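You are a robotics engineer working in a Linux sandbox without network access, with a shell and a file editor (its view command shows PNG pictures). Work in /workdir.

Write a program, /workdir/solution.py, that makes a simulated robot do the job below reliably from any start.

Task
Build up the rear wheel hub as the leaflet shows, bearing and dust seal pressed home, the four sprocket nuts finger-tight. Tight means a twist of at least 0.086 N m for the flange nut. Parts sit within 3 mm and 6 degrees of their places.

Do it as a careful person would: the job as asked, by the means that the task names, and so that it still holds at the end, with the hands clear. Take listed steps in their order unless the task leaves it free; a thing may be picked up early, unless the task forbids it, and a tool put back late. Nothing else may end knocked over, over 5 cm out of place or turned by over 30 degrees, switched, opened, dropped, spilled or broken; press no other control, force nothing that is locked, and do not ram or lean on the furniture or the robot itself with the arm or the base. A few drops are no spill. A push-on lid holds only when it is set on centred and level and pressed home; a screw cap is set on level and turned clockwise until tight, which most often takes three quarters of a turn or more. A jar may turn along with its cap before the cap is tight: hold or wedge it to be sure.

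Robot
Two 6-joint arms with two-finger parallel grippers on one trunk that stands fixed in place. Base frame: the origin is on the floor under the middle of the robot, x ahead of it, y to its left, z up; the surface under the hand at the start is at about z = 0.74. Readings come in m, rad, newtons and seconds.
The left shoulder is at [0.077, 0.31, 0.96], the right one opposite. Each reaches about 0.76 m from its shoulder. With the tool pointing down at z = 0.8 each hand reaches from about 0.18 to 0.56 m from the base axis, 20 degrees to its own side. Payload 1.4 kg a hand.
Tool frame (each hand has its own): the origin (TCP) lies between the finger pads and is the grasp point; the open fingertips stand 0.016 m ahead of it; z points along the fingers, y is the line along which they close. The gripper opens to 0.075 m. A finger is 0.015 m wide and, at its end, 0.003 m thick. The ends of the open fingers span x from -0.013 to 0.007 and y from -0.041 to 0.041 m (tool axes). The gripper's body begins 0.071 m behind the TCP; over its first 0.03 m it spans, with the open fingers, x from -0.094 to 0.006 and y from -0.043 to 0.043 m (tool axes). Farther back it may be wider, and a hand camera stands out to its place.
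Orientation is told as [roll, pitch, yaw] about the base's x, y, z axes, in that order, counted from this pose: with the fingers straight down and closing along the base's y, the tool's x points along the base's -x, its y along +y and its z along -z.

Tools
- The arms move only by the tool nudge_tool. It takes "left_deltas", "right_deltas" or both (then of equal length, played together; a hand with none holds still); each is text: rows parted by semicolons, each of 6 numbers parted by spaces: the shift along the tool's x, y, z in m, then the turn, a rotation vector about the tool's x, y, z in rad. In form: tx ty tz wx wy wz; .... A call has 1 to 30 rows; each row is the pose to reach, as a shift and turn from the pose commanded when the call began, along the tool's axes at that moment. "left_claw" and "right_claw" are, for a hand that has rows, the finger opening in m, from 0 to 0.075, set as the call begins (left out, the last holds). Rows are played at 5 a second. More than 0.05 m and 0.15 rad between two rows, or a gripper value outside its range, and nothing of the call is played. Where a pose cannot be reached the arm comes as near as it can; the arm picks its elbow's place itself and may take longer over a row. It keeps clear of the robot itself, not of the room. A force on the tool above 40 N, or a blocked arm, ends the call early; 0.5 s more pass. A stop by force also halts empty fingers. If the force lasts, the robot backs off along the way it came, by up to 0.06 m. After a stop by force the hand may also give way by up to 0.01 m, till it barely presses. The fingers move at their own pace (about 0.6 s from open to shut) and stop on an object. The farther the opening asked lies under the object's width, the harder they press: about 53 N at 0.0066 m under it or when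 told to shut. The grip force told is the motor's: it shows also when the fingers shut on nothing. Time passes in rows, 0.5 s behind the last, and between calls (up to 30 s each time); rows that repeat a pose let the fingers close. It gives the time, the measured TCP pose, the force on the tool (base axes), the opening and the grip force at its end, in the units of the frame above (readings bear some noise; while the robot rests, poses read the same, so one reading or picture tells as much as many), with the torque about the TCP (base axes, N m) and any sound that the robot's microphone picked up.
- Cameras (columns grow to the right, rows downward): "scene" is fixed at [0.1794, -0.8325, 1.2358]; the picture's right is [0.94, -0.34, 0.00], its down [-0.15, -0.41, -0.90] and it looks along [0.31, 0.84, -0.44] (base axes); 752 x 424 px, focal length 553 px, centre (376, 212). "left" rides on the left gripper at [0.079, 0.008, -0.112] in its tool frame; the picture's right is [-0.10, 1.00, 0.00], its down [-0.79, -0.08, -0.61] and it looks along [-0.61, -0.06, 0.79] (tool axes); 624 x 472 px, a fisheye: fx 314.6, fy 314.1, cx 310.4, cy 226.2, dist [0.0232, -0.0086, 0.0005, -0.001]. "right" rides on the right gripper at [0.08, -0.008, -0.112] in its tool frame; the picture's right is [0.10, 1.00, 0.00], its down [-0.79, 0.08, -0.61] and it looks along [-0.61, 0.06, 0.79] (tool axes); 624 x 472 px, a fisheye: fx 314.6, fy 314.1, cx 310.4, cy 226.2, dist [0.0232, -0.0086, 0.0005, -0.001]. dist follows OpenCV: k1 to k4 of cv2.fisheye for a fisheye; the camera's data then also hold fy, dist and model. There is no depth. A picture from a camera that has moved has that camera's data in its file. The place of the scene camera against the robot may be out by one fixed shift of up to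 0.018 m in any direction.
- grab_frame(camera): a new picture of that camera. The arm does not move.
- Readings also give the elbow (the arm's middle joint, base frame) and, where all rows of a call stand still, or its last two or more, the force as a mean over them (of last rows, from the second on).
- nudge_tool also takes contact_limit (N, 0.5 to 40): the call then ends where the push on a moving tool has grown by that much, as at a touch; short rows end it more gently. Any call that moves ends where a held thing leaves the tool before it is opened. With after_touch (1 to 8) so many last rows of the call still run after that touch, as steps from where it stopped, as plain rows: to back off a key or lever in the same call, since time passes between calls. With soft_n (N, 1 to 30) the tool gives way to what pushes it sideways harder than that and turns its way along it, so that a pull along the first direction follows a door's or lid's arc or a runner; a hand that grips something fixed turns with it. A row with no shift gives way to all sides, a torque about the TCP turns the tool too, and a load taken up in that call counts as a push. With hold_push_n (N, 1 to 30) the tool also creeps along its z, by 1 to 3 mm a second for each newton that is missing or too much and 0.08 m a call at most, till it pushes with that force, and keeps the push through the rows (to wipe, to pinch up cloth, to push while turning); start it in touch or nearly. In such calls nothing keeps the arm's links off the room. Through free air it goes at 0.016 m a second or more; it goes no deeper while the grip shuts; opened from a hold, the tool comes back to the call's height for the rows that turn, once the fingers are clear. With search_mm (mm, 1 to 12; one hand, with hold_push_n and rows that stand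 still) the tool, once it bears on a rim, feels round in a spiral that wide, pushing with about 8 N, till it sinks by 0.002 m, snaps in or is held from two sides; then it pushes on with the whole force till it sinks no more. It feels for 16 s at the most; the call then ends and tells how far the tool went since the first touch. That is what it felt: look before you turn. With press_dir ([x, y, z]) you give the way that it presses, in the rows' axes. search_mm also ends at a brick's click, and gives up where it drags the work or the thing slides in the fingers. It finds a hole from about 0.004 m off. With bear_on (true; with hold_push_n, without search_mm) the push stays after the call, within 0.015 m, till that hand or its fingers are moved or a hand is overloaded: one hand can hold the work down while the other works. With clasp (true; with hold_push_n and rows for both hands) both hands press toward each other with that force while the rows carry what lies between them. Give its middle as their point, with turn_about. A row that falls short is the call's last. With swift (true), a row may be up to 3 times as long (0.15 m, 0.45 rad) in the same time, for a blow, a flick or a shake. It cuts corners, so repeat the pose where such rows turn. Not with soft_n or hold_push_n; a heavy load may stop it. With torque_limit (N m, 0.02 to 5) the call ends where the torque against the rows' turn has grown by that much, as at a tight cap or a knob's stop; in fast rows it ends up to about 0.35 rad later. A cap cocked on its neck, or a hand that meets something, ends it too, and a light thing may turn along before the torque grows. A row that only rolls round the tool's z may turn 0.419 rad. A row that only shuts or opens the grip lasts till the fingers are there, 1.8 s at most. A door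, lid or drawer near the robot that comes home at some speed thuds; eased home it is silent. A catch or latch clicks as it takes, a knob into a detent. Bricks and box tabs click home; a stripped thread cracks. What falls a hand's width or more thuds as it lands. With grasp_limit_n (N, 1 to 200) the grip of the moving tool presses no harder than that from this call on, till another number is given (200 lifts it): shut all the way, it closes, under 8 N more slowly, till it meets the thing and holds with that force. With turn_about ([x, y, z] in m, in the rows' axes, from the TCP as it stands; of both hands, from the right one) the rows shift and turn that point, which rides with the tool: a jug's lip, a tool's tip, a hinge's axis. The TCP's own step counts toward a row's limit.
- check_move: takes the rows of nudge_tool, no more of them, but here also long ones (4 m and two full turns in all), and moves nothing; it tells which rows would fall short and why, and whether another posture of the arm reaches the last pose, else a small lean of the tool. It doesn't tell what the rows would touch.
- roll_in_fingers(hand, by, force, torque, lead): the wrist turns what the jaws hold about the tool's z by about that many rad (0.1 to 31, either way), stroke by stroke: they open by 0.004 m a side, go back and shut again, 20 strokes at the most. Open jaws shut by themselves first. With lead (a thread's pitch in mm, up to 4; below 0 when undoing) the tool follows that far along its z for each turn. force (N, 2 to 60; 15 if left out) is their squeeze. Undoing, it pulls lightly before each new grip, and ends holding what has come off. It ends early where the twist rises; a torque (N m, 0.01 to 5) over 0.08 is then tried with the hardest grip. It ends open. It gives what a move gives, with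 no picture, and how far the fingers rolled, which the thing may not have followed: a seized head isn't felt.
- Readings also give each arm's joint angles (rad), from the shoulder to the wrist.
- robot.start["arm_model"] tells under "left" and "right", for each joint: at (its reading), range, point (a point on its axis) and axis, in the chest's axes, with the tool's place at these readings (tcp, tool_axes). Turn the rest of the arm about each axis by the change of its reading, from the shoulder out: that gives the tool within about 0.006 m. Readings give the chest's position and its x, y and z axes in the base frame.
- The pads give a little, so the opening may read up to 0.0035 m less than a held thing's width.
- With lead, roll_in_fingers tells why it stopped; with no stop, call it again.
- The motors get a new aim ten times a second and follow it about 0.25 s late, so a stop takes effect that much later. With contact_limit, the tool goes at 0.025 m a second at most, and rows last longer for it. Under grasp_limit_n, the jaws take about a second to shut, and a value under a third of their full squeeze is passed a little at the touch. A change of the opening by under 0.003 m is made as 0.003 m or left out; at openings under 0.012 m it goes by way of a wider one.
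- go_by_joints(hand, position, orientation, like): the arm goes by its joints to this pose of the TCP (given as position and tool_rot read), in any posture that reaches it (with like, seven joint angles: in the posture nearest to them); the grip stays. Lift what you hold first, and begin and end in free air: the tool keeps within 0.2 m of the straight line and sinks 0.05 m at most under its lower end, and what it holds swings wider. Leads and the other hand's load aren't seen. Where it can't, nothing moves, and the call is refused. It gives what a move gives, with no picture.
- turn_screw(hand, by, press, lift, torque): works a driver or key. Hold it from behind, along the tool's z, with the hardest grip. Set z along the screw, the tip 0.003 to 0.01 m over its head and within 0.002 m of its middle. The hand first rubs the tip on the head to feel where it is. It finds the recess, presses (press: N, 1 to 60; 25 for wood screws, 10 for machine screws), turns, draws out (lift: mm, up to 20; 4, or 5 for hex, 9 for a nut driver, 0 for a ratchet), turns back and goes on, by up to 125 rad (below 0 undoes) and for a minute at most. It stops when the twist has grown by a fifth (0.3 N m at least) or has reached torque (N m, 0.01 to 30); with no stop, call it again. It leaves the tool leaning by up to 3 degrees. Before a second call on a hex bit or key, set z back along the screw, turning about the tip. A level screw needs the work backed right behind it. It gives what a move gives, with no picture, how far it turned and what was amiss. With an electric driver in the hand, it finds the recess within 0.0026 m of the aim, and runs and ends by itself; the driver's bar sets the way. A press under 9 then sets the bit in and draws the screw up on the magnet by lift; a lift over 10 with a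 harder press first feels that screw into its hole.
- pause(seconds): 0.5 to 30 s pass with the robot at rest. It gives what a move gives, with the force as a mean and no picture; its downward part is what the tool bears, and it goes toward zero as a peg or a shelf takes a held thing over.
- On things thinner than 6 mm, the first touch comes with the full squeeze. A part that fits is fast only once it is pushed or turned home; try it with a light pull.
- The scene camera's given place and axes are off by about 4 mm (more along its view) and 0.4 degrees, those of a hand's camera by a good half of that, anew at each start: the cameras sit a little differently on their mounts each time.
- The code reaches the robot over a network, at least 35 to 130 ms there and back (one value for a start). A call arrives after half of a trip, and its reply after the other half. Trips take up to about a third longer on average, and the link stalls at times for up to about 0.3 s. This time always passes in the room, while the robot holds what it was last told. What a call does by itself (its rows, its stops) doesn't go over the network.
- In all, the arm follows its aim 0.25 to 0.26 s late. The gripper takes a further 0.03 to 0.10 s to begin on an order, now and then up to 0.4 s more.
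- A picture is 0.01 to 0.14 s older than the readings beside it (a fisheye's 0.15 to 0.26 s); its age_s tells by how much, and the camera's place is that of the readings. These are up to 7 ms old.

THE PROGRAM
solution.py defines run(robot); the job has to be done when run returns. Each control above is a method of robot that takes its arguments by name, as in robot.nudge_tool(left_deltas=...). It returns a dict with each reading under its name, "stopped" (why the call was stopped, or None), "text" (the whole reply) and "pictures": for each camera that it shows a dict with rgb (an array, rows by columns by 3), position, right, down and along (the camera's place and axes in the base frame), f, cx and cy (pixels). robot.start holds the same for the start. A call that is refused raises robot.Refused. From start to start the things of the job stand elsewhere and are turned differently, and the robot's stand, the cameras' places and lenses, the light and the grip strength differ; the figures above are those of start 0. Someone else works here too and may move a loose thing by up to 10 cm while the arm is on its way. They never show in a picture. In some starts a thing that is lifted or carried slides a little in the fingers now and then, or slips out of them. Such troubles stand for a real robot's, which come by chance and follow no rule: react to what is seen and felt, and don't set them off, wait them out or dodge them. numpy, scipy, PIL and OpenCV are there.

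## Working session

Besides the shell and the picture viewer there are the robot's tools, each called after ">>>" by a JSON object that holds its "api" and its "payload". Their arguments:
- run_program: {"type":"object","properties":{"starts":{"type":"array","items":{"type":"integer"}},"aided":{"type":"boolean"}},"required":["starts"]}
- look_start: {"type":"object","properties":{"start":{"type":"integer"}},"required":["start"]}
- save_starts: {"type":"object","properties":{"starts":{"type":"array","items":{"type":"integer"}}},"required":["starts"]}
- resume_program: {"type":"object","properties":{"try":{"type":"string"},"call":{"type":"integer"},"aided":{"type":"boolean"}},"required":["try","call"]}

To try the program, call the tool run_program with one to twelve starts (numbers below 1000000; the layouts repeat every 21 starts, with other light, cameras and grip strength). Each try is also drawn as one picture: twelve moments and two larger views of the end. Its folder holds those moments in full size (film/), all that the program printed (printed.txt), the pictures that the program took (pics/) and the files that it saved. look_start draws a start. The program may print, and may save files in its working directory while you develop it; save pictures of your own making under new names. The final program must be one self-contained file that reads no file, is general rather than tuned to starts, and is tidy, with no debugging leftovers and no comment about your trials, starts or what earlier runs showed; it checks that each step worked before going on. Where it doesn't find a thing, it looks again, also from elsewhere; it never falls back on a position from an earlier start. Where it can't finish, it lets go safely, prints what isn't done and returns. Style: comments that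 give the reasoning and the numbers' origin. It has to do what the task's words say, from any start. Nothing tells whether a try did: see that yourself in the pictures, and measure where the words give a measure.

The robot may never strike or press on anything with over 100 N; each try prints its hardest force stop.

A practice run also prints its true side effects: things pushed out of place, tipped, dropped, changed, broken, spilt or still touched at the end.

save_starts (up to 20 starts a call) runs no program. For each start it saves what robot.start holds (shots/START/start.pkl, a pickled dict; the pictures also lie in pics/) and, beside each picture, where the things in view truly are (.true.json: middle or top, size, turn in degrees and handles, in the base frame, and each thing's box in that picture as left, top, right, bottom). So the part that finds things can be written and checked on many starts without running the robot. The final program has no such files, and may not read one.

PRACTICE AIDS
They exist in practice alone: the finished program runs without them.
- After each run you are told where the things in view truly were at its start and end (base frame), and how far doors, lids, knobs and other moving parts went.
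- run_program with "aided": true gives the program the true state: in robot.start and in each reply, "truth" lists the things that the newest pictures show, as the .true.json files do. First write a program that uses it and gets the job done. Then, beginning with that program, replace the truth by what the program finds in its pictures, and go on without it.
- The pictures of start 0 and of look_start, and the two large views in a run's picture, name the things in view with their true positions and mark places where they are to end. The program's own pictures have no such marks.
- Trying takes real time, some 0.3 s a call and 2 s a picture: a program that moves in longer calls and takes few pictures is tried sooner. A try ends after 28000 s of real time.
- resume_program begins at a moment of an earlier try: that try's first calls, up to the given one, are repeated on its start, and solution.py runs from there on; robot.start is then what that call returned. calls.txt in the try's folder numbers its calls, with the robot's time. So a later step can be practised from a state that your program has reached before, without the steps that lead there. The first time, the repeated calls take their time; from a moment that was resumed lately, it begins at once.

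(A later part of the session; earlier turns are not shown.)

```bash
cd /workdir; cat src/c_view.py src/d_arm.py
```

```text
# ---------------------------------------------------------------- pictures and the fitting of shapes to them

SIGHT_STEPS = np.r_[np.arange(1.2, 20, 1.0), np.arange(20, 130, 2.0)] * MM


def camera_pose(picture):
    left, _, right = np.linalg.svd(np.c_[picture["right"], picture["down"], picture["along"]])
    return rigid(left @ right, picture["position"])


class Fit:
    """Where a shape was found, what the picture alone tells of that, and how well its edges matched."""

    def __init__(self, pose, weight, match, extent):
        self.pose, self.weight, self.match, self.extent = pose, weight, match, extent


class View:
    """A picture of a hand's fisheye camera, taken at the joint readings `joints`."""

    def __init__(self, picture, arm, joints, opening):
        self.rgb, self.arm, self.joints, self.opening = picture["rgb"], arm, joints, opening
        self.focal = np.array([picture["f"], picture["fy"]])
        self.centre = np.array([picture["cx"], picture["cy"]])
        self.bend = np.r_[np.asarray(picture["dist"])[::-1], 1]
        self.image = cv2.GaussianBlur(self.rgb.astype(np.float32), (0, 0), 0.6)
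        self.locate()

    def locate(self):
        """Takes up the arm's newest calibration."""
        self.tool = self.arm.true_pose(self.joints)
        self.camera = self.tool @ self.arm.mount()
        self.eye, self.to_camera = self.camera[:3, 3], inverse(self.camera)

    def project(self, points):
        points = apply(self.to_camera, points)
        aside = length(points[..., :2]) + 1e-12
        angle = np.arctan2(aside, points[..., 2])
        scale = angle * np.polyval(self.bend, np.minimum(angle, 1.5) ** 2) / aside
        return points[..., :2] * scale[..., None] * self.focal + self.centre

    def on_level(self, pixels, z):
        """The points at height z that these pixels show."""
        flat = (np.asarray(pixels, float) - self.centre) / self.focal
        angle = bent = length(flat) + 1e-12
        for _ in range(4):
            angle = bent / np.polyval(self.bend, angle ** 2)
        rays = np.concatenate([flat * (np.sin(angle) / bent)[..., None], np.cos(angle)[..., None]], -1)
        rays = rays @ self.camera[:3, :3].T
        return self.eye + rays * ((z - self.eye[2]) / np.minimum(rays[..., 2], -0.02))[..., None]

    def in_frame(self, pixels, margin=5):
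        return np.all((pixels > margin) & (pixels < np.array(self.rgb.shape[1::-1]) - 1 - margin), axis=-1)

    def hidden(self, points, things):
        """Which points lie behind any of the (shape, pose) pairs."""
        toward = self.eye - points
        sight = points[:, None] + (toward / length(toward)[:, None])[:, None] * SIGHT_STEPS[:, None]
        hidden = np.zeros(len(points), bool)
        for shape, pose in things:
            hidden |= shape.contains(apply(inverse(pose), sight)).any(axis=1)
        return hidden

    def behind_hand(self, points):
        toward = self.eye - points
        # The hand lies between 0.06 and 0.2 m from its camera.
        ranges = np.minimum(np.arange(0.06, 0.2, 1.5 * MM), length(toward)[:, None] - MM)
        sight = self.eye - (toward / length(toward)[:, None])[:, None] * ranges[..., None]
        return hand(self.opening).contains(apply(inverse(self.tool), sight)).any(axis=1)

    def seen_edges(self, shape, pose, others, past_hand=True):
        """The shape's edges, in its own frame, that nothing hides."""
        edges = shape.outline(apply(inverse(pose), self.eye))
        edges = edges[self.in_frame(self.project(apply(pose, edges[:, :3])))]
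        points = apply(pose, edges[:, :3])
        hidden = self.hidden(points, [(shape, pose), *others])
        return edges[~(hidden | self.behind_hand(points))] if past_hand else edges[~hidden]

    def trace(self, edges, pose):
        """Points, pixels, the unit normals there and the pixels that each point stands for."""
        points = apply(pose, edges[:, :3])
        pixels = self.project(points)
        along = self.project(points + edges[:, 3:] @ pose[:3, :3].T * 0.1) - pixels
        extent = length(along) + 1e-9
        return points, pixels, along[:, ::-1] * [-1, 1] / extent[:, None], extent * 10

    def nearest_edges(self, pixels, normals, reach):
        """How far along each normal the likeliest step in colour lies, and its contrast."""
        steps = np.arange(-reach - 1, reach + 1.01, 0.5)
        colours = 0
        for aside in (-1, 0, 1):
            spots = (pixels + aside * normals[:, ::-1] * [-1, 1])[:, None] + normals[:, None] * steps[:, None]
            colours = colours + cv2.remap(self.image, spots.astype(np.float32), None, cv2.INTER_CUBIC) / 3
        slope = length(colours[:, 2:] - colours[:, :-2])
        before, here, after, steps = slope[:, :-2], slope[:, 1:-1], slope[:, 2:], steps[2:-2]
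        merit = np.where((here >= before) & (here > after), np.sqrt(here) * np.exp(-(steps / reach) ** 2), 0)
        best = np.arange(len(merit)), merit.argmax(axis=1)
        peak = 0.25 * (before[best] - after[best]) / np.minimum(before[best] - 2 * here[best] + after[best], -1e-6)
        brightness = colours[:, 2:-2][best].mean(axis=1)
        return steps[best[1]] + np.clip(peak, -0.5, 0.5), (merit[best] > 0) * here[best] / (3 + 0.03 * brightness)

    def fit(self, shape, guess, doubt, others=(), reach=4, past_hand=True):
        """Moves the shape from `guess` (standard deviations `doubt`) until its edges lie on the picture's."""
        pose, prior = guess, np.diag(1 / doubt ** 2)
        reaches = [r for r in (12, 9, 7, 5, 4, 3) if r <= reach] + [2.5, 2, 2, 1.5, 1.5]
        for count, reach in enumerate(reaches):
            if count in (0, len(reaches) - 3):
                edges = self.seen_edges(shape, pose, others, past_hand)
            if len(edges) < 8:
                return Fit(guess, np.zeros((6, 6)), 0.0, 0.0)
            points, pixels, normals, extent = self.trace(edges, pose)
            miss, contrast = self.nearest_edges(pixels, normals, reach)
            slopes = np.stack([((self.project(points + 1e-5 * axis) - pixels) * normals).sum(1) for axis in np.eye(3)], 1) / 1e-5
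            jacobian = np.c_[slopes, np.cross(points - pose[:3, 3], slopes)]
            # An edge is good to a quarter of a pixel over stretches of 15 pixels: about one unit of weight a pixel.
            weights = extent * np.minimum(contrast, 1) / (1 + (miss / (0.3 * reach)) ** 2) * min(1, (2 / reach) ** 2)
            weight = jacobian.T @ (jacobian * weights[:, None])
            pose = moved(pose, np.linalg.solve(weight + prior, jacobian.T @ (weights * miss) - prior @ offset(guess, pose)))
        hits = np.minimum(contrast, 1) * np.exp(-(miss / 0.8) ** 2)
        return Fit(pose, weight, np.average(hits, weights=extent), extent.sum())

    def slide(self, shape, pose, radius, others=(), past_hand=True):
        """The pose swung about the camera, by up to `radius` pixels, to where its edges match best."""
        edges = self.seen_edges(shape, pose, others, past_hand)
        if len(edges) < 8:
            return pose
        points, pixels, normals, extent = self.trace(edges, pose)
        blurred = cv2.GaussianBlur(self.image, (0, 0), 1.2)
        slope = (cv2.Sobel(blurred, -1, 1, 0) + 1j * cv2.Sobel(blurred, -1, 0, 1)) / 8
        slope = np.take_along_axis(slope, abs(slope).argmax(axis=2)[..., None], 2)[..., 0]
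        # Squared, a gradient no longer tells which side is the brighter.
        field = np.pad(slope ** 2 / (abs(slope) ** 2 + 4), radius)
        score = 0
        for (u, v), normal, size in zip(np.round(pixels).astype(int), normals, extent):
            score = score + size * (field[v:v + 2 * radius + 1, u:u + 2 * radius + 1] * complex(normal[0], -normal[1]) ** 2).real
        best = np.array(np.unravel_index(score.argmax(), score.shape)[::-1]) - radius
        ray = points.mean(axis=0) - self.eye
        slopes = [self.project(self.eye + ray + 1e-5 * np.cross(axis, ray)) - self.project(self.eye + ray) for axis in np.eye(3)]
        swing = np.linalg.pinv(np.transpose(slopes) / 1e-5, rcond=1e-3) @ best
        return shift(*self.eye) @ turn(*swing) @ shift(*-self.eye) @ pose


# ---------------------------------------------------------------- the arms

SHOULDERS = {"left": np.array([0.06, 0.3, 0.96]), "right": np.array([0.06, -0.3, 0.96])}
# From the arm's model: shoulder offset, upper arm, forearm (across, along), wrist, and the TCP
# along and beside the roll axis.
SHOULDER, UPPER, FORE, WRIST, REACH, ASIDE = 0.02, 0.264, (0.06, 0.245), 0.074, 0.1663, 0.044
FORE_LENGTH, FORE_ANGLE = np.hypot(*FORE), np.arctan2(*FORE)
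STIFFNESS = np.array([80.0, 80.0, 80.0, 10.0, 10.0, 10.0])
# What may be amiss with an arm, as standard deviations: the zero of each joint, the sag of
# three joints, the place and the tilt of its foot, and the camera's seat (shift, turn).
ERROR_SIZES = np.r_[np.array([1.5, 1.5, 1.5, 4, 2, 4, 0.4, 0.4, 0.6]) * DEG, [12 * MM] * 3, [0.7 * DEG] * 2,
                    np.array([1.5, 1.5, 3.5]) * MM, [0.25 * DEG] * 3]


def forward(joints):
    """The TCP's pose, from the shoulder, for one set of joint angles or a stack of them."""
    swing, upper, elbow, pitch, side, roll = np.moveaxis(joints, -1, 0)
    fore, wrist = upper + elbow - FORE_ANGLE, upper + elbow + pitch
    out = SHOULDER + UPPER * np.sin(upper) + FORE_LENGTH * np.sin(fore) + WRIST * np.sin(wrist)
    up = UPPER * np.cos(upper) + FORE_LENGTH * np.cos(fore) + WRIST * np.cos(wrist)
    axes = (Rotation.from_euler("ZYX", np.stack([swing, wrist, side], -1)) * Rotation.from_rotvec(roll[..., None] * UP)).as_matrix()
    pose = np.zeros(axes.shape[:-2] + (4, 4))
    pose[..., :3, :3], pose[..., 3, 3] = axes, 1
    pose[..., :3, 3] = np.stack([out * np.cos(swing), out * np.sin(swing), up], -1) + axes @ [ASIDE, 0, REACH]
    return pose


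def backward(pose):
    """The joint angles, elbow up, for a pose from the shoulder; a stretched arm if it is too far."""
    wrist = apply(pose, (-ASIDE, 0, -REACH))
    swing = heading(wrist)
    x, _, z = (turn(z=-swing) @ pose)[:3, :3].T
    slope = np.arctan2(z[0], z[2]) % (2 * np.pi)
    out, up = length(wrist[:2]) - SHOULDER - WRIST * np.sin(slope), wrist[2] - WRIST * np.cos(slope)
    bend = np.arccos(np.clip((out ** 2 + up ** 2 - UPPER ** 2 - FORE_LENGTH ** 2) / (2 * UPPER * FORE_LENGTH), -1, 1))
    upper = np.arctan2(out, up) - np.arctan2(FORE_LENGTH * np.sin(bend), UPPER + FORE_LENGTH * np.cos(bend))
    level = np.array([np.cos(slope), 0, -np.sin(slope)])
    roll = np.arctan2(np.cross(level, x) @ z, level @ x)
    return np.array([swing, upper, bend + FORE_ANGLE, slope - upper - bend - FORE_ANGLE, -np.arcsin(z[1]), roll])


def joint_errors(joints, errors):
    """What the joints truly have over their readings: their zeros, and a sag with the links' weight."""
    upper, fore, wrist = np.moveaxis(np.sin(np.cumsum(joints[..., 1:4], -1) - [0, FORE_ANGLE, 0]), -1, 0)
    elbow, none = fore + 0.4 * wrist, 0 * wrist
    return errors[:6] + np.stack([none, errors[6] * (1.5 * upper + elbow), errors[7] * elbow, errors[8] * wrist, none, none], -1)


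def jacobian(joints):
    return offset(forward(joints), forward(joints + 1e-5 * np.eye(6))).T / 1e-5


class Arm:
    """One arm with its camera. Poses are true ones; joint angles are as the motors read them."""

    def __init__(self, robot, side, readings):
        self.robot, self.side, self.readings = robot, side, readings
        self.errors = np.zeros(len(ERROR_SIZES))
        self.given_mount = inverse(self.read_pose()) @ camera_pose(robot.start["pictures"][side])
        self.aim = self.joints()

    # -- what the arm reads, and where it truly is

    def read_pose(self):
        axes = Rotation.from_euler("xyz", self.readings[self.side + "_tool_rot"]).as_matrix() @ DOWNWARD
        return rigid(axes, self.readings[self.side + "_position"])

    def joints(self, read=None):
        return backward(shift(*-SHOULDERS[self.side]) @ (self.read_pose() if read is None else read))

    def opening(self):
        return self.readings[self.side + "_grip_width"]

    def foot(self, errors):
        return shift(*SHOULDERS[self.side] + errors[9:12]) @ turn(*errors[12:14])

    def mount(self, errors=None):
        errors = self.errors if errors is None else errors
        return self.given_mount @ shift(*errors[14:17]) @ turn(*errors[17:20])

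    def true_pose(self, joints, errors=None):
        errors = self.errors if errors is None else errors
        return self.foot(errors) @ forward(joints + joint_errors(joints, errors))

    def pose(self):
        return self.true_pose(self.joints())

    def solve(self, pose):
        true = backward(inverse(self.foot(self.errors)) @ pose)
        return true - joint_errors(true - self.errors[:6], self.errors)

    def slack(self, pose):
        """How many radians the tightest joint has to spare at this pose; below 0 it is out of reach."""
        joints = self.solve(pose)
        stretch = joints[2] + min(self.errors[2], 0) - FORE_ANGLE
        return min(stretch - 0.25, 1.5 - abs(joints[3]), 1.4 - abs(joints[4]), 2.0 - abs(joints[5]), joints[1] + 0.1)

    # -- moving

    def play(self, path, claw=None, **options):
        """Commands a list of joint angles, one a row. Returns why the call stopped early, if it did."""
        for first in range(0, len(path), 30):
            rows = np.array(path[first:first + 30])
            steps = offset(np.eye(4), inverse(forward(self.aim)) @ forward(rows))
            options[self.side + "_deltas"] = "; ".join(" ".join(f"{value:.5f}" for value in step) for step in steps)
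            if claw is not None:
                options[self.side + "_claw"] = float(np.clip(claw, 0, 0.075))
            reply = self.robot.nudge_tool(**options)
            self.readings.update(reply)
            self.aim = rows[-1]
            if reply["stopped"]:
                self.aim = self.joints()
                return reply["stopped"]
        return None

    def rows_to(self, joints, pace=35 * MM, start=None):
        """Even steps of the joints, short enough for the limits of a row (0.05 m, 0.15 rad)."""
        start = self.aim if start is None else start
        for count in itertools.count(1):
            path = np.linspace(start, joints, count + 1)
            poses = forward(path)
            steps = offset(poses[:-1], poses[1:])
            if length(steps[:, :3]).max() <= pace and length(steps[:, 3:]).max() <= 0.14:
                return list(path[1:])

    def go(self, pose, claw=None, pace=35 * MM, rest=1):
        path = self.rows_to(self.solve(pose), pace)
        return self.play(path + path[-1:] * rest, claw)

    def look(self):
        picture = self.robot.grab_frame(camera=self.side)["pictures"][self.side]
        return View(picture, self, self.joints(camera_pose(picture) @ inverse(self.given_mount)), self.opening())


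class Calibration:
    """Finds both arms' errors from pictures of their own fingers and of parts that stand on the bench."""

    def __init__(self, arms):
        self.arms, self.sightings, self.finger_sightings, self.landmarks = arms, [], [], {}

    @staticmethod
    def whitener(fit, floor):
        """Scales a pose's residual to unit variance; `floor` is what the model itself leaves unexplained."""
        return np.linalg.inv(np.linalg.cholesky(np.linalg.inv(fit.weight + np.diag(1 / spread(300, 300, 90, 90) ** 2)) + np.diag(floor ** 2)))

    def add(self, view, fit, name):
        self.landmarks.setdefault(name, np.r_[fit.pose[:2, 3], yaw_of(fit.pose)])
        self.sightings.append((view.arm, view.joints, view.to_camera @ fit.pose, self.whitener(fit, spread(0.7, 0.7, 0.15, 0.15)), name))

    def add_fingers(self, view):
        shape = fingers(view.opening)
        fit = view.fit(shape, view.slide(shape, view.tool, 12, past_hand=False), spread(4, 4, 0.3, 0.3), reach=5, past_hand=False)
        if fit.match > 0.6:
            self.finger_sightings.append((view.arm, view.tool, view.to_camera @ fit.pose, self.whitener(fit, spread(0.1, 0.1, 0.05, 0.05))))
        return fit

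    def landmark(self, name, places=None):
        x, y, yaw = (places or self.landmarks)[name]
        return upright((x, y, TABLE), yaw)

    def residuals(self, values):
        count = len(ERROR_SIZES)
        places = dict(zip(self.landmarks, values[len(self.arms) * count:].reshape(-1, 3)))
        poses = {name: self.landmark(name, places) for name in places}
        blocks = []
        for index, arm in enumerate(self.arms):
            errors = values[index * count:(index + 1) * count]
            mount = arm.mount(errors)
            blocks += [white @ offset(tool, tool @ mount @ seen) for who, tool, seen, white in self.finger_sightings if who is arm]
            own = [sighting[1:] for sighting in self.sightings if sighting[0] is arm]
            if own:
                joints, seen, white, names = zip(*own)
                miss = offset(np.array([poses[name] for name in names]), arm.true_pose(np.array(joints), errors) @ mount @ np.array(seen))
                miss[:, 5] = wrapped(miss[:, 5], np.pi / 2)
                blocks += list(np.einsum("nij,nj->ni", white, miss))
        return np.array(blocks)

    def solve(self):
        values = np.concatenate([arm.errors for arm in self.arms] + list(self.landmarks.values()))
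        prior = np.r_[np.tile(1 / ERROR_SIZES ** 2, len(self.arms)), np.zeros(3 * len(self.landmarks))]
        for count in range(4):
            miss = self.residuals(values)
            slopes = np.stack([(self.residuals(values + step) - miss).ravel() for step in 1e-6 * np.eye(len(values))], 1) / 1e-6
            # Once the estimate is near, a sighting that disagrees with the rest counts for less.
            weights = np.repeat(1 / (1 + (miss ** 2).sum(axis=1) / 25 * (count > 0)), 6)
            values = values - np.linalg.solve(slopes.T @ (slopes * weights[:, None]) + np.diag(prior + 1),
                                              slopes.T @ (weights * miss.ravel()) + prior * values)
        for arm in self.arms:
            arm.errors, values = np.split(values, [len(ERROR_SIZES)])
        self.landmarks = dict(zip(self.landmarks, values.reshape(-1, 3)))
        return miss
```

```bash
cd /workdir; cat dev/xlib.py dev/xman.py dev/x6.py dev/mk.sh dev/off.py
```

```text
# ---- development helpers
import pickle, time, os
np.set_printoptions(precision=4,suppress=True,linewidth=200)
class Spy:
    """wraps the robot: counts calls, keeps the truth"""
    def __init__(s,robot,n=0): s.robot=robot; s.start=robot.start; s.n=n; s.truth=list(robot.start.get('truth') or []); s.Refused=robot.Refused; s.calls=[]; s.seen=[]
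    def __getattr__(s,k):
        def f(**a):
            r=getattr(s.robot,k)(**a); s.n+=1; s.last=r
            if k=='grab_frame': s.seen=r.get('truth') or []
            return r
        return f
def truth_pose(t):
    T=upright((*t['centre'][:2],t['foot_top_z'][0]),t['yaw']*DEG)
    return T@shift(-.0375) if 'damper' in t['name'] else T
def extra(r): return ' | '.join(l for l in r['text'].split('\n') if not l.startswith(('time','left_','right_','chest')) and 'joints allow' not in l and l)
def note(arm,tag='',target=None):
    r=arm.readings; h=arm.side; P=arm.pose()
    print(tag,'#%d'%arm.robot.n,'t%.0f'%r['time'],'p',((P[:3,3]-[0,0,TABLE])*1e3).round(1),'' if target is None else 'err %s'%(offset(target,P)*([1e3]*3+[57.3]*3)).round(1),'F',r[h+'_force'],'w',r[h+'_grip_width'],r[h+'_grip_force'],extra(r))
def draw(view,items,name,zoom=None,half=None):
    pts=[]
    for shape,pose,*o in items:
        e=view.seen_edges(shape,pose,o[0] if o else ())
        if len(e)==0: continue
        _,px,n,_=view.trace(e,pose); m,c=view.nearest_edges(px,n,2); pts.append(np.c_[px,(abs(m)<.6)&(c>.5)])
    pts=np.vstack(pts) if pts else np.array([[312,230,0.]])
    c=(pts[:,:2].max(0)+pts[:,:2].min(0))/2; hw=half or max(35,np.ptp(pts[:,:2],axis=0).max()/2+10); sc=280/hw
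    M=np.array([[sc,0,280-c[0]*sc],[0,sc,280-c[1]*sc]]); im=cv2.warpAffine(view.rgb[...,::-1].copy(),M,(560,560),flags=cv2.INTER_CUBIC)
    for u in pts: cv2.circle(im,tuple(int(v) for v in (u[:2]@M[:,:2].T+M[:,2])*16),18,(0,255,0) if u[2] else (0,0,255),-1,cv2.LINE_AA,4)
    if name: cv2.imwrite(name,im)
    return im
def look_pose(arm,point,distance,yaw,lean,roll=0,ray=(-.35,0,.94)):
    T=tool_pose((0,0,0),yaw,lean)@turn(z=roll)
    return shift(*(point-T[:3,:3]@(arm.given_mount[:3,3]+np.array(ray)*distance)))@T
def calibrate(R,arms,hub,car):
    cal=Calibration(arms); rng=np.random.default_rng(1)
    for arm in arms: arm.go(tool_pose((.25,.42*np.sign(SHOULDERS[arm.side][1]),.98),0))
    for arm in arms:
        n=0
        for k in range(3000):
            az=heading(hub[:3,3]-SHOULDERS[arm.side])
            P=look_pose(arm,hub[:3,3]+np.r_[rng.uniform(-.07,.07,2),.05],rng.uniform(.19,.3),az+rng.uniform(-1.3,1.3),rng.uniform(-.15,.55),rng.uniform(-1,1)*(k%2))
            if arm.slack(P)<.1 or P[2,3]<.88 or P[0,3]>hub[0,3]: continue
            arm.go(P,rest=4); v=arm.look(); ff=cal.add_fingers(v) if n<3 else None
            g=cal.landmark('hub') if 'hub' in cal.landmarks else hub
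            f=v.fit(HUB,v.slide(HUB,g,60 if n<3 else 20),spread(20,20,4,5),reach=9); f=v.fit(HUB,f.pose,spread(20,20,4,5))
            if f.match>.45: cal.add(v,f,'hub'); m=cal.solve()
            print(arm.side,n,'match %.2f ext %d'%(f.match,f.extent),'innov',(offset(g,f.pose)*([1e3]*3+[57.3]*3)).round(1),ff and round(ff.match,2)); n+=1
            if n>=10: break
        arm.go(tool_pose((.25,.42*np.sign(SHOULDERS[arm.side][1]),.98),0))
        print(np.degrees(arm.errors[:9]).round(1),(arm.errors[9:12]*1e3).round(1),(arm.errors[14:17]*1e3).round(1),'chi',(m**2).sum(1).round(0))
    return cal
def checkpoint(name,R,arms,**state):
    pickle.dump(dict(n=R.n,arms=[(a.side,a.errors,a.given_mount,a.aim) for a in arms],**state),open(name+'.pkl','wb')); print('CHECKPOINT',name,R.n)
def restore(robot,path):
    S=pickle.load(open(path,'rb')); R=Spy(robot,S['n']); readings=dict(S['readings']); arms=[]
    for side,errors,mount,aim in S['arms']:
        a=Arm.__new__(Arm); a.robot,a.side,a.readings,a.errors,a.given_mount,a.aim=R,side,readings,errors,mount,aim; arms.append(a)
    return R,arms,S
TIP=shift(z=-.016)
def force_shift(arm,joints,force): return jacobian(joints)[:3].T@force/STIFFNESS
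def settle(arm,pose,tol=.5*MM,tries=5,claw=None):
    goal=arm.solve(pose)
    for k in range(tries):
        e=offset(arm.pose(),pose)
        if length(e[:3])<tol and length(e[3:])<.5*DEG: break
        arm.play(arm.rows_to(arm.aim+.7*(goal-arm.joints()))*1+[arm.aim+.7*(goal-arm.joints())],claw)
    return k
def step(arm,pose,pace=.01,claw=None,rest=1,**o):
    """relative move: keeps whatever the command has over the reading"""
    path=arm.rows_to(arm.aim+arm.solve(pose)-arm.joints(),pace); return arm.play(path+path[-1:]*rest,claw,**o)
def tipframe(P,yaw,lean): return tool_pose(P,yaw,lean)@TIP
def sense(arm,shape,grip,base,others=(),doubt=spread(1.5,.7,1,3),tag=None,bshape=HUB):
    v=arm.look(); f=v.fit(shape,v.tool@grip,doubt,[(bshape,base),*others],reach=5)
    b=v.fit(bshape,base,spread(3,2,.5,2),[(shape,f.pose),*others],reach=5)
    rel=inverse(b.pose)@f.pose
    if tag:
        print(tag,'#%d'%arm.robot.n,'rel',(rel[:3,3]*1e3).round(1),'tilt',(rel[:2,2]/DEG).round(1),'yaw %.1f'%(yaw_of(rel)/DEG),'slip',(offset(v.tool@grip,f.pose)*([1e3]*3+[57.3]*3)).round(1),'m %.2f %.2f'%(f.match,b.match),'F',arm.readings[arm.side+'_force'],'w',arm.opening())
        draw(v,[(shape,f.pose,[(bshape,base)]),(bshape,b.pose,[(shape,f.pose)])],'%s_%d.png'%(tag.split()[0],arm.robot.n))
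    return v,f,b
def truth_of(R,name,near=None):
    L=[t for t in R.seen if name in t['name']]
    return min(L,key=lambda t:length(np.array(t['centre'][:2])-near[:2,3]) if near is not None else 0) if L else None
def pick(arm,shape,P,point,yaw,lean,width,claw=0,roundp=True,**o):
    """point in the part's frame; yaw in the world (round) or in the part's frame"""
    G=lambda P:tipframe(apply(P,point),yaw if roundp else yaw+yaw_of(P),lean)
    up=shift(z=shape.height-point[2]+.012)
    arm.go(shift(z=.85-G(P)[2,3]+.0)@G(P),claw=width+.016); arm.go(up@G(P),rest=2)
    for k in range(2):
        v=arm.look(); f=v.fit(shape,v.slide(shape,P,25 if k==0 else 5),spread(3,1,.3,6)); P=upright(f.pose[:3,3],yaw_of(f.pose))
        print('  see',(P[:3,3]*1e3).round(1),'m %.2f'%f.match)
        if k==0: settle(arm,up@G(P),1.*MM); step(arm,G(P)); settle(arm,G(P))
    settle(arm,G(P)); note(arm,'  at',G(P))
    arm.play([arm.aim]*7,claw,**o); v=arm.look(); f=v.fit(shape,P,spread(2,.3,.7,5),reach=5); grip=inverse(v.tool)@f.pose
    print('  held w',arm.opening(),arm.readings[arm.side+'_grip_force'],'moved',(offset(P,f.pose)*([1e3]*3+[57.3]*3)).round(1),'m %.2f'%f.match); draw(v,[(shape,f.pose)],'held_%d.png'%arm.robot.n)
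    return grip
def spun(goal,held): return goal@turn(z=yaw_of(inverse(goal)@held))
def align(arm,shape,grip,base,place,tol=.4*MM,roundp=True,tag='al',tries=5,**k):
    for n in range(tries):
        v,f,b=sense(arm,shape,grip,base,tag=tag if n==tries-1 else None,**k); goal=b.pose@place
        if roundp: goal=spun(goal,f.pose)
        e=offset(f.pose,goal); print('  err',(e*([1e3]*3+[57.3]*3)).round(1))
        if length(e[:2])<tol and abs(e[2])<1*MM and length(e[3:])<1*DEG: break
        settle(arm,goal@inverse(f.pose)@v.tool,.35*MM,3)
    return inverse(v.tool)@f.pose,b.pose
def carry(arm,pose,z):
    now=arm.pose(); step(arm,shift(z=z-now[2,3])@now,pace=.02); trim=arm.aim-arm.joints()
    path=arm.rows_to(arm.solve(shift(z=z-pose[2,3])@pose)+trim,.025); arm.play(path+path[-1:]); step(arm,pose)
def push(arm,force,pace=.01,rest=2,**o):
    q=arm.joints(); path=arm.rows_to(q+force_shift(arm,q,np.array(force,float)),pace); return arm.play(path+path[-1:]*rest,**o)
def save(R,arms,name,**k):
    R.pause(seconds=.5); checkpoint(name,R,arms,readings={k:v for k,v in arms[0].readings.items() if k!='pictures'},**k)
def park(arm): 
    now=arm.pose(); arm.go(shift(z=.87-now[2,3])@now); arm.go(tool_pose((.28,.36*np.sign(SHOULDERS[arm.side][1]),.93),0))
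def show(R,*names): print('TRUTH',[(t['name'][-6:],t['centre'],t['yaw'],t['tilt']) for t in R.seen if any(n in t['name'] for n in names)])
def run_in(arm,q,drop=.012):
    J=np.linalg.inv(jacobian(q)); out=turn(z=q[0])[:3,:3]
    D=max((J@np.r_[0,0,-drop,out@[0,a,0]] for a in (-.02,0,.02)),key=lambda d:abs(d[1:4]).min())
    return D+J@np.r_[0,0,0,out@[-.035,0,0]]*1+J@np.r_[0,0,0,0,0,.0]
def arrive(arm,pose,trim,drop=.012,claw=None):
    q=arm.solve(pose); D=run_in(arm,q,drop)
    if abs(D[5])<.015: D[5]=.02
    q=q+trim; first=arm.rows_to(q-D,.02)
    arm.play(first+[q-D*(1-s) for s in (0,.35,.65,.85,1,1)],claw)
def align(arm,shape,grip,base,place,trim,tol=.6*MM,roundp=True,tag='al',tries=5,**k):
    target=(spun(base@place,arm.pose()@grip) if roundp else base@place)@inverse(grip)
    for n in range(tries):
        arrive(arm,target,trim)
        v,f,b=sense(arm,shape,grip,base,tag=tag if n==tries-1 else None,**k); goal=b.pose@place; base=b.pose
        if roundp: goal=spun(goal,f.pose)
        e=offset(f.pose,goal); print('  err',(e*([1e3]*3+[57.3]*3)).round(1),'m %.2f %.2f'%(f.match,b.match))
        if length(e[:2])<tol and -3*MM<e[2]<1.5*MM and length(e[3:])<1.2*DEG: break
        new=goal@inverse(f.pose)@v.tool; trim=trim+(arm.solve(target)-v.joints)*(1 if n==0 else .7); target=new
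    return inverse(v.tool)@f.pose,b.pose,trim
def on_ray(v,P,z): return shift(*(P[:3,3]-v.eye)*((z-v.eye[2])/(P[2,3]-v.eye[2])-1))@P
def pick(arm,shape,P,point,yaw,lean,width,claw=0,roundp=True,z0=TABLE,gap=.016,**o):
    G=lambda P:tipframe(apply(P,point),yaw if roundp else yaw+yaw_of(P),lean)
    up=shift(z=shape.height-point[2]+.010); trim=np.zeros(6)
    arm.go(shift(z=.85-G(P)[2,3]+.0)@G(P),claw=min(width+gap,.075)); arrive(arm,up@G(P),trim); trim=arm.solve(up@G(P))-arm.joints()
    for k in range(4):
        v=arm.look(); f=v.fit(shape,v.slide(shape,P,25 if k==0 else 4),spread(3,2,.3,6)); P=on_ray(v,upright(f.pose[:3,3],yaw_of(f.pose)),z0)
        e=offset(v.tool,G(P)); print('  see',(f.pose[:3,3]*1e3).round(1),'m %.2f'%f.match,'err',(e*([1e3]*3+[57.3]*3)).round(1))
        if f.match<.45: return None,None
        if k and length(e[:2])<1.5*MM and abs(e[2])<1*MM or k==3: break
        if k: trim=trim+.8*(arm.solve(last)-v.joints)
        last=G(P); arrive(arm,last,trim,drop=.010)
    arm.play([arm.aim]*7,claw,**o); v=arm.look(); f=v.fit(shape,P,spread(2,2,.5,5),reach=5); H=on_ray(v,f.pose,z0); grip=inverse(v.tool)@H
    print('  held w',arm.opening(),arm.readings[arm.side+'_grip_force'],'moved',(offset(P,H)*([1e3]*3+[57.3]*3)).round(1),'dz %.1f m %.2f'%((f.pose[2,3]-z0)*1e3,f.match)); draw(v,[(shape,f.pose)],'held_%d.png'%arm.robot.n)
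    return grip,trim
def sense(arm,shape,grip,base,others=(),doubt=spread(1.5,1.5,1,3),tag=None,bshape=HUB):
    v=arm.look(); g=v.tool@grip; f=v.fit(shape,g,doubt,[(bshape,base),*others],reach=5); dz=f.pose[2,3]-g[2,3]
    if shape.radius<.03 or shape is DAMPER: f.pose=on_ray(v,f.pose,g[2,3])
    b=v.fit(bshape,v.slide(bshape,base,6,[(shape,f.pose),*others]),spread(3,2,.7,2),[(shape,f.pose),*others],reach=5)
    rel=inverse(b.pose)@f.pose
    if tag:
        print(tag,'#%d'%arm.robot.n,'rel',(rel[:3,3]*1e3).round(1),'tilt',(rel[:2,2]/DEG).round(1),'yaw %.1f'%(yaw_of(rel)/DEG),'slip',(offset(g,f.pose)*([1e3]*3+[57.3]*3)).round(1),'dz %.1f m %.2f %.2f'%(dz*1e3,f.match,b.match),'F',arm.readings[arm.side+'_force'],'w',arm.opening())
        draw(v,[(shape,f.pose,[(bshape,base),*others]),(bshape,b.pose,[(shape,f.pose),*others])],'%s_%d.png'%(tag.split()[0],arm.robot.n))
    return v,f,b
def lift(arm,z): now=arm.pose(); step(arm,shift(z=z-now[2,3])@now,pace=.015)
def clear_of(T,obst,half):
    pts=[(x,s*(half+t),16-r) for s in(-1,1) for r,t in((0,3),(10,5),(25,8),(45,16)) for x in(6,-6-.45*r,-6-.9*r)]+[(-94,s*(half+20),-34) for s in(-1,1)]+[(88+a,b,-122+c) for a in(-20,20) for b in(-20,20) for c in(-20,20)]
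    X=apply(T,np.array(pts)*MM); d=X[-8:,2].min()-TABLE
    for c,r,top in obst: d=min(d,np.maximum(length(X[:,:2]-c[:2])-r,X[:,2]-top).min())
    return d
def obstacles(R,D,skip): return [(np.array(t['centre'])+D,max(t['size'][:2])/2*(.85 if 'damper' in t['name'] else 1),t['foot_top_z'][1]) for t in R.seen if t is not skip and 'leaflet' not in t['name']]
def fetch(R,arm,D,name,near,shape,grips,width,places,claw=0,roundp=True,z0=TABLE,gap=.016,**o):
    """grips: (point,yaw) ; places: world poses"""
    az=heading(near[:3,3]-SHOULDERS[arm.side]); P=near
    for attempt in range(3):
        for lean in (0,.2,.4,.6):
            Q=look_pose(arm,P[:3,3],.27,az,lean)
            if arm.slack(Q)>.05: break
        arm.go(Q); arm.look(); t=truth_of(R,name,P); P=shift(*D)@truth_pose(t); obst=obstacles(R,D,t); best=None
        for point,yaw in grips:
            for lean in (0,.1,.2,.3,.4,.5,.6,.7):
                for k,place in enumerate(places):
                    G=tipframe(apply(P,point),yaw+yaw_of(P),lean)
                    opts=[place@turn(z=a) for a in np.arange(0,6.28,.26)] if roundp else [place]
                    for pl in opts:
                        H=tipframe(apply(pl,point),yaw+yaw_of(pl),lean); sl=min(arm.slack(G),arm.slack(H),arm.slack(shift(z=.03)@H),arm.slack(shift(z=.07)@G))
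                        sc=min(sl,.3)-lean-.05*abs(arm.solve(H)[5])-.05*abs(arm.solve(G)[5])
                        if sl>.05 and (best is None or sc>best[0]) and clear_of(G,obst,(width+gap)*500)>.004: best=(sc,point,yaw,lean,k,pl)
                if best and best[3]<=lean: break
        if best is None: return None
        _,point,yaw,lean,k,pl=best; print(name,'plan',np.round(point,3),'yaw %.2f lean %.1f k %d'%(yaw,lean,k))
        G=tipframe(apply(P,point),yaw+yaw_of(P),lean); arm.go(shift(z=.85-G[2,3])@G); arm.look(); t=truth_of(R,name,P)
        if t is None or length((shift(*D)@truth_pose(t))[:2,3]-P[:2,3])>.004: print('moved'); continue
        grip,trim=pick(arm,shape,P,point,yaw+yaw_of(P)*roundp,lean,width,claw,roundp,z0,gap,**o)
        if grip is None: continue
        assert abs(arm.opening()-width)<.004
        return grip,trim,k,pl
def over(arm,grip,goal,z=.855):
    lift(arm,z); Q=goal@inverse(grip); trim=arm.aim-arm.joints(); path=arm.rows_to(arm.solve(shift(z=z-Q[2,3])@Q)+trim,.025); arm.play(path+path[-1:]); return arm.aim-arm.joints()
ROUND=lambda z:[((0,0,z),a) for a in np.arange(0,6.28,.4)]
DG=[((.04*np.cos(a),.04*np.sin(a),.015),a+f*np.pi/2) for a in(-.41,.41) for f in(-1,1)]
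def run(robot):
    R,arms,S=restore(robot,'/workdir/runs/014_start19/pressed.pkl'); arm=arms[0]; hub,D=S['hub'],S['D']
    T=lambda n:[shift(*D)@truth_pose(t) for t in S['truth'] if n in t['name']]
    free=[0,1,2,3]; others=[]
    for P in sorted(T('damper'),key=lambda P:P[0,3]):
        places=[turn(z=np.pi/4+k*np.pi/2) for k in free]
        if P[0,3]>.7:
            spot=upright((.38,.27,TABLE)); grip,trim,k,pl=fetch(R,arm,D,'damper',P,DAMPER,DG,.031,[spot@turn(z=a) for a in (0,1.5,3,4.5)],roundp=False)
            trim=over(arm,grip,pl,.83); step(arm,shift(z=.004)@pl@inverse(grip)); step(arm,shift(z=-.003)@pl@inverse(grip)); arm.play([arm.aim]*4,.045); lift(arm,.85); P=pl
        grip,trim,k,pl=fetch(R,arm,D,'damper',P,DAMPER,DG,.031,[hub@p@shift(z=.05) for p in places],roundp=False); place=places[k]; free.pop(k)
        trim=over(arm,grip,hub@place); oth=[(DAMPER,hub@o) for o in others]
        grip,hub,trim=align(arm,DAMPER,grip,hub,place@shift(z=.066),trim,roundp=False,others=oth)
        step(arm,shift(z=-.014)@arm.pose(),pace=.003); sense(arm,DAMPER,grip,hub,oth,tag='down'); push(arm,(0,0,-3)); sense(arm,DAMPER,grip,hub,oth,tag='down'); push(arm,(0,0,0))
        arm.play([arm.aim]*4,.038); lift(arm,.86); arm.look(); print([(t['centre'],t['yaw'],t['tilt']) for t in R.seen if length(np.array(t['centre'][:2])-hub[:2,3])<.07]); others.append(place@shift(z=.038))
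    park(arm); save(R,arms,'dampers',hub=hub,truth=S['truth'],D=D)
#!/bin/bash
cd /workdir; cat src/[a-d]_*.py dev/xlib.py "$@" > solution.py; python -m py_compile solution.py
import sys,glob; sys.path.insert(0,'/workdir/dev')
exec(''.join(open(f).read() for f in sorted(glob.glob('/workdir/src/[a-d]_*.py')))+open('/workdir/dev/xlib.py').read())
PIC=pickle.load(open('/workdir/shots/0/start.pkl','rb'))['pictures']['left']
class FakeArm:
    def __init__(s,cam,tool): s.cam,s.tool=cam,tool
    def true_pose(s,q): return s.tool
    def mount(s): return inverse(s.tool)@s.cam
def mkview(rgb,cam,tool,opening): return View({**PIC,'rgb':rgb},FakeArm(cam,tool),None,opening)
def sheet(ims,cols,name='/workdir/v/m.png',size=None):
    if size: ims=[cv2.resize(i,(size,size*i.shape[0]//i.shape[1]),interpolation=cv2.INTER_AREA) for i in ims]
    while len(ims)%cols: ims.append(ims[0]*0)
    cv2.imwrite(name,np.vstack([np.hstack(ims[i:i+cols]) for i in range(0,len(ims),cols)]))
```

View /workdir/start0/pics/000_scene.png

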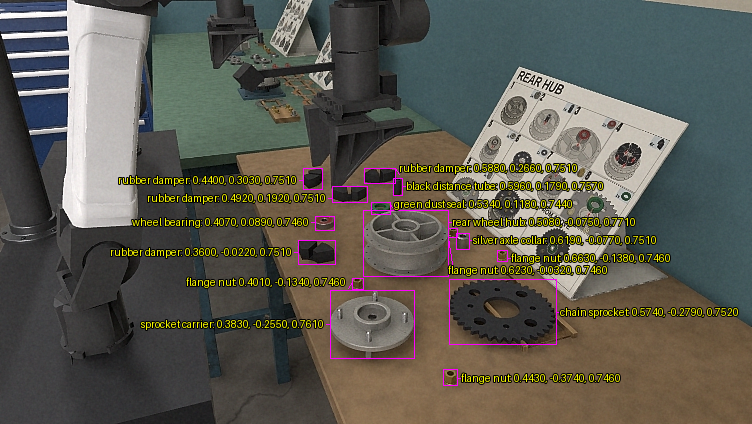

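```bash
cd /workdir; ls runs; ls v | head -50; cat dev/plotlay.py; cat dev/x3.py dev/x4.py dev/x5.py; cat shots/19/pics/000_scene.true.json | head -60; ls shots/19/pics
```

```text
002_start1
003_start0
004_start0
005_start0
006_start0
007_start1
007_start14
007_start7
008_start1
008_start7
008_start9
009_start5
010_start0
010_start14
011_start14
012_start19
013_start19
014_start19
015_start19
016_start19
arm.pkl
arm2.pkl
l.png
leaf0.png
m.png
m2.png
sc0.png
sc12.png
sc18.png
sc6.png
from cal import *
ims=[]
for i in range(20):
    s=pickle.load(open(f'/workdir/shots/{i}/start.pkl','rb')); p=s['pictures']['scene']
    S=330; xs=np.arange(.95,0,-1/S); ys=np.arange(.65,-.65,-1/S); X=np.stack(np.broadcast_arrays(xs[:,None],ys[None],.74),-1)
    C=(X-p['position'])@camR(p); uv=proj(p,C).astype(np.float32); uv[C[...,2]<.05]=-1
    im=cv2.remap(p['rgb'][...,::-1].copy(),uv[...,0],uv[...,1],cv2.INTER_LINEAR)
    px=lambda c:(int((.65-c[1])*S),int((.95-c[0])*S))
    for h in BASE:
        cv2.circle(im,px(BASE[h]),int(.45*S),(255,255,255),1,cv2.LINE_AA); cv2.circle(im,px(BASE[h]),int(.58*S),(160,160,160),1,cv2.LINE_AA)
    col=dict(hub=(255,255,255),tube=(255,0,255),damper=(255,128,0),carrier=(200,200,0),chain=(0,128,255),collar=(255,200,200),bearing=(0,0,255),seal=(0,255,0),nut=(0,255,255))
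    for t in alltruth(i):
        for k,c in col.items():
            if k in t['name']: cv2.circle(im,px(t['centre']),int(max(t['size'][:2])/2*S),c,1,cv2.LINE_AA); break
    cv2.putText(im,str(i),(5,20),0,.7,(0,255,255),2); ims.append(im[:int(.8*S)])
cv2.imwrite('/workdir/v/m.png',np.vstack([np.hstack(ims[i:i+4]) for i in range(0,20,4)]))
def run(robot):
    R=Spy(robot); readings=dict(robot.start); arms=[Arm(R,s,readings) for s in SHOULDERS]
    T=lambda n:[truth_pose(t) for t in R.truth if n in t['name']]
    cal=calibrate(R,arms,T('hub')[0],None); hub=cal.landmark('hub'); D=hub[:3,3]-T('hub')[0][:3,3]
    save(R,arms,'cal',hub=hub,truth=R.truth,D=D)
    arm=arms[0]; P=shift(*D)@T('tube')[0]; az=lambda P:heading(P[:3,3]-SHOULDERS[arm.side])
    grip=pick(arm,TUBE,P,(0,0,.022),az(P),.12,.0185)
    G=tipframe(apply(hub,(0,0,.066+.022)),az(hub),.12); carry(arm,G,.86)
    grip,hub=align(arm,TUBE,grip,hub,shift(z=.053))
    save(R,arms,'tube',hub=hub,truth=R.truth,D=D,grip=grip)
    for off in ((.0025,0),(0,.002),(-.0015,0),(0,-.001),(0,0)):
        grip,hub=align(arm,TUBE,grip,hub,shift(*off,.053)); P0=arm.pose(); a0=arm.aim
        step(arm,shift(z=-.012)@P0,pace=.003); sense(arm,TUBE,grip,hub,tag='down')
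        if off!=(0,0): arm.play(arm.rows_to(a0,.004)+[a0])
    arm.play([arm.aim]*4,.024); step(arm,shift(z=.03)@arm.pose()); v=arm.look(); show(R,'tube','hub')
    P=shift(*D)@T('bearing')[0]; grip=pick(arm,BEARING,P,(0,0,.006),az(P),.12,.037)
    G=tipframe(apply(hub,(0,0,.07+.006)),az(hub),.12); carry(arm,G,.85)
    grip,hub=align(arm,BEARING,grip,hub,shift(z=.064))
    save(R,arms,'bearing',hub=hub,truth=R.truth,D=D,grip=grip)
    for off in ((.002,0),(0,.0012),(0,0)):
        grip,hub=align(arm,BEARING,grip,hub,shift(*off,.064)); P0=arm.pose(); a0=arm.aim
        step(arm,shift(z=-.012)@P0,pace=.003); sense(arm,BEARING,grip,hub,tag='down')
        if off!=(0,0): arm.play(arm.rows_to(a0,.004)+[a0])
    for F in (5,10,15,20,25):
        push(arm,(0,0,-F)); sense(arm,BEARING,grip,hub,tag='push %d'%F); note(arm); show(R,'bearing')
def run(robot):
    R,arms,S=restore(robot,'/workdir/runs/012_start19/cal.pkl'); arm=arms[0]; hub=S['hub']; az=heading(hub[:3,3]-SHOULDERS['left'])
    def where():
        v=arm.look(); f=v.fit(HUB,hub,spread(5,5,1,3),reach=7); return hub@inverse(f.pose)@v.tool,v.joints
    for lean in (.12,.35):
      G=tipframe(apply(hub,(0,0,.085)),az,lean); q=arm.solve(G); arm.go(shift(z=.03)@G); d=q-arm.solve(shift(z=.012)@G); print('q',q.round(2),'d',(d*1e3).round(0))
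      for nm,side,prof in (('fast',.015,[0,0,1,1]),('slow',.015,[0,0,.35,.65,.85,1,1]),('slower',.015,[0,0,.3,.5,.65,.8,.9,.95,1,1,1]),('plain',0,[0,0,.35,.65,.85,1,1])):
        D=d+side*np.array([1,0,0,0,-1.5,1.5]); E=[]; Q=[]
        for k in range(6):
            dx=np.random.default_rng(k).normal(0,.0015,3); Gk=shift(*dx)@G; qk=arm.solve(Gk)
            arm.play([qk-D*(1-s) for s in prof]); W,qq=where(); E.append(offset(Gk,W)*([1e3]*3+[57.3]*3)); Q.append((qk-qq)*1e3)
        E=np.array(E); print(lean,nm,'mean',E.mean(0).round(1),'sd',E.std(0).round(2),'lag',np.mean(Q,0).round(1),np.std(Q,0).round(1))
def run(robot):
    R,arms,S=restore(robot,'/workdir/runs/012_start19/bearing.pkl'); arm=arms[0]; hub,grip,D=S['hub'],S['grip'],S['D']; az=lambda P:heading(P[:3,3]-SHOULDERS[arm.side])
    T=lambda n:[shift(*D)@truth_pose(t) for t in S['truth'] if n in t['name']]
    grip,hub,trim=align(arm,BEARING,grip,hub,shift(z=.065),np.zeros(6))
    step(arm,shift(z=-.014)@arm.pose(),pace=.003); sense(arm,BEARING,grip,hub,tag='down'); push(arm,(0,0,-6)); sense(arm,BEARING,grip,hub,tag='down'); push(arm,(0,0,0))
    arm.play([arm.aim]*4,.044); lift(arm,.84); arm.play([arm.aim]*2,.02); v=arm.look(); show(R,'bearing')
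    G=tipframe(apply(hub,(0,0,.075)),az(hub),.1); G=G@shift(-.003); arrive(arm,G,trim); step(arm,shift(z=-.01)@arm.pose(),pace=.003); note(arm,'touch',G)
    for F in (10,20,26,30,33,36,38):
        s=push(arm,(0,0,-F),pace=.02); note(arm,'F%d'%F,G); v=arm.look(); show(R,'bearing')
        if s or truth_of(R,'bearing')['centre'][2]<.797: break
    push(arm,(0,0,0),pace=.02); lift(arm,.86); v=arm.look(); show(R,'bearing','hub')
    save(R,arms,'pressed',hub=hub,truth=S['truth'],D=D)
    for P in [T('damper')[k] for k in range(4)]:
        c=apply(P,(.04,0,0)); print('damper',c)
        if length(c[:2]-SHOULDERS['left'][:2])>.53: continue
        best=None
        for a in (-.41,.41):
          for flip in (-1,1):
            for lean in (0,.1,.2,.3):
              for k in range(4):
                point=(.04*np.cos(a),.04*np.sin(a),.015); yaw=a+flip*np.pi/2; place=turn(z=np.pi/4+k*np.pi/2)
                sl=min(arm.slack(tipframe(apply(Q,point),yaw+yaw_of(Q),lean)) for Q in (P,hub@place@shift(z=.075)))
                if k not in S.setdefault('used',[]) and sl>.1 and (best is None or sl-lean*2>best[0]): best=(sl-lean*2,point,yaw,lean,k,place)
        print(best[:5]); _,point,yaw,lean,k,place=best; S['used'].append(k)
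        grip,trim=pick(arm,DAMPER,P,point,yaw,lean,.031,roundp=False); lift(arm,.86); Q=hub@place@shift(z=.09)@inverse(grip); arm.go(shift(z=.86-Q[2,3])@Q,pace=.025)
        grip,hub,trim=align(arm,DAMPER,grip,hub,place@shift(z=.065),trim,roundp=False)
        step(arm,shift(z=-.014)@arm.pose(),pace=.003); sense(arm,DAMPER,grip,hub,tag='down'); push(arm,(0,0,-4)); sense(arm,DAMPER,grip,hub,tag='down'); push(arm,(0,0,0))
        arm.play([arm.aim]*4,.038); lift(arm,.86); arm.look(); show(R,'damper','hub')
    save(R,arms,'dampers',hub=hub,truth=S['truth'],D=D)
{"time_s": 0.0, "things": [{"name": "rear wheel hub", "centre": [0.407, -0.015, 0.771], "size": [0.144, 0.144, 0.062], "yaw": 0.0, "tilt": 0, "foot_top_z": [0.74, 0.802], "box": [285, 227, 372, 287]}, {"name": "black distance tube", "centre": [0.483, 0.241, 0.757], "size": [0.019, 0.018, 0.034], "yaw": -138.0, "tilt": 0, "foot_top_z": [0.74, 0.774], "box": [286, 212, 296, 230]}, {"name": "rubber damper", "centre": [0.397, 0.28, 0.751], "size": [0.035, 0.074, 0.022], "yaw": -27.0, "tilt": 0, "foot_top_z": [0.74, 0.762], "box": [239, 217, 254, 237]}, {"name": "rubber damper", "centre": [0.742, 0.263, 0.751], "size": [0.035, 0.074, 0.022], "yaw": 23.0, "tilt": 0, "foot_top_z": [0.74, 0.762], "box": [366, 195, 390, 208]}, {"name": "rubber damper", "centre": [0.539, 0.121, 0.751], "size": [0.035, 0.074, 0.022], "yaw": 96.0, "tilt": 0, "foot_top_z": [0.74, 0.762], "box": [335, 223, 357, 231]}, {"name": "rubber damper", "centre": [0.543, -0.009, 0.751], "size": [0.035, 0.074, 0.022], "yaw": 16.0, "tilt": 0, "foot_top_z": [0.74, 0.762], "box": [373, 239, 406, 258]}, {"name": "sprocket carrier", "centre": [0.417, -0.23, 0.761], "size": [0.116, 0.116, 0.041], "yaw": -71.0, "tilt": 0, "foot_top_z": [0.74, 0.781], "box": [380,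 276, 463, 333]}, {"name": "chain sprocket", "centre": [0.603, -0.225, 0.752], "size": [0.148, 0.148, 0.006], "yaw": -70.0, "tilt": 0, "foot_top_z": [0.749, 0.755], "box": [455, 257, 551, 297]}, {"name": "silver axle collar", "centre": [0.608, 0.148, 0.751], "size": [0.023, 0.023, 0.022], "yaw": 170.0, "tilt": 0, "foot_top_z": [0.74, 0.762], "box": [358, 216, 369, 229]}, {"name": "wheel bearing", "centre": [0.433, 0.13, 0.746], "size": [0.037, 0.037, 0.012], "yaw": 49.0, "tilt": 0, "foot_top_z": [0.74, 0.752]}, {"name": "green dust seal", "centre": [0.652, -0.017, 0.744], "size": [0.039, 0.039, 0.008], "yaw": -64.0, "tilt": 0, "foot_top_z": [0.74, 0.748], "box": [423, 236, 443, 246]}, {"name": "flange nut", "centre": [0.408, -0.356, 0.746], "size": [0.017, 0.017, 0.012], "yaw": 152.0, "tilt": 0, "foot_top_z": [0.74, 0.752], "box": [479, 343, 493, 358]}, {"name": "flange nut", "centre": [0.471, -0.443, 0.746], "size": [0.017, 0.017, 0.012], "yaw": 110.0, "tilt": 0, "foot_top_z": [0.74, 0.752], "box": [570, 355, 586, 370]}, {"name": "flange nut", "centre": [0.591, -0.387, 0.746], "size": [0.017, 0.017, 0.012], "yaw": 75.0, "tilt": 0, "foot_top_z": [0.74, 0.752], "box": [583, 310, 596, 323]}, {"name": "flange nut", "centre": [0.405, -0.43, 0.746], "size": [0.017, 0.017, 0.012], "yaw": 59.0, "tilt": 0, "foot_top_z": [0.74, 0.752], "box": [527, 369, 543, 386]}]}000_left.json
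000_left.png
000_left.true.json
000_right.json
000_right.png
000_right.true.json
000_scene.json
000_scene.png
000_scene.true.json
```

```bash
cd /workdir/dev; python plotlay.py; cp ../v/m.png ../v/layouts.png; python -c "
import cv2; print(cv2.imread('/workdir/v/layouts.png').shape, cv2.imread('/workdir/v/leaf0.png').shape)"
```

```text
(1320, 1716, 3) (1040, 1040, 3)
```

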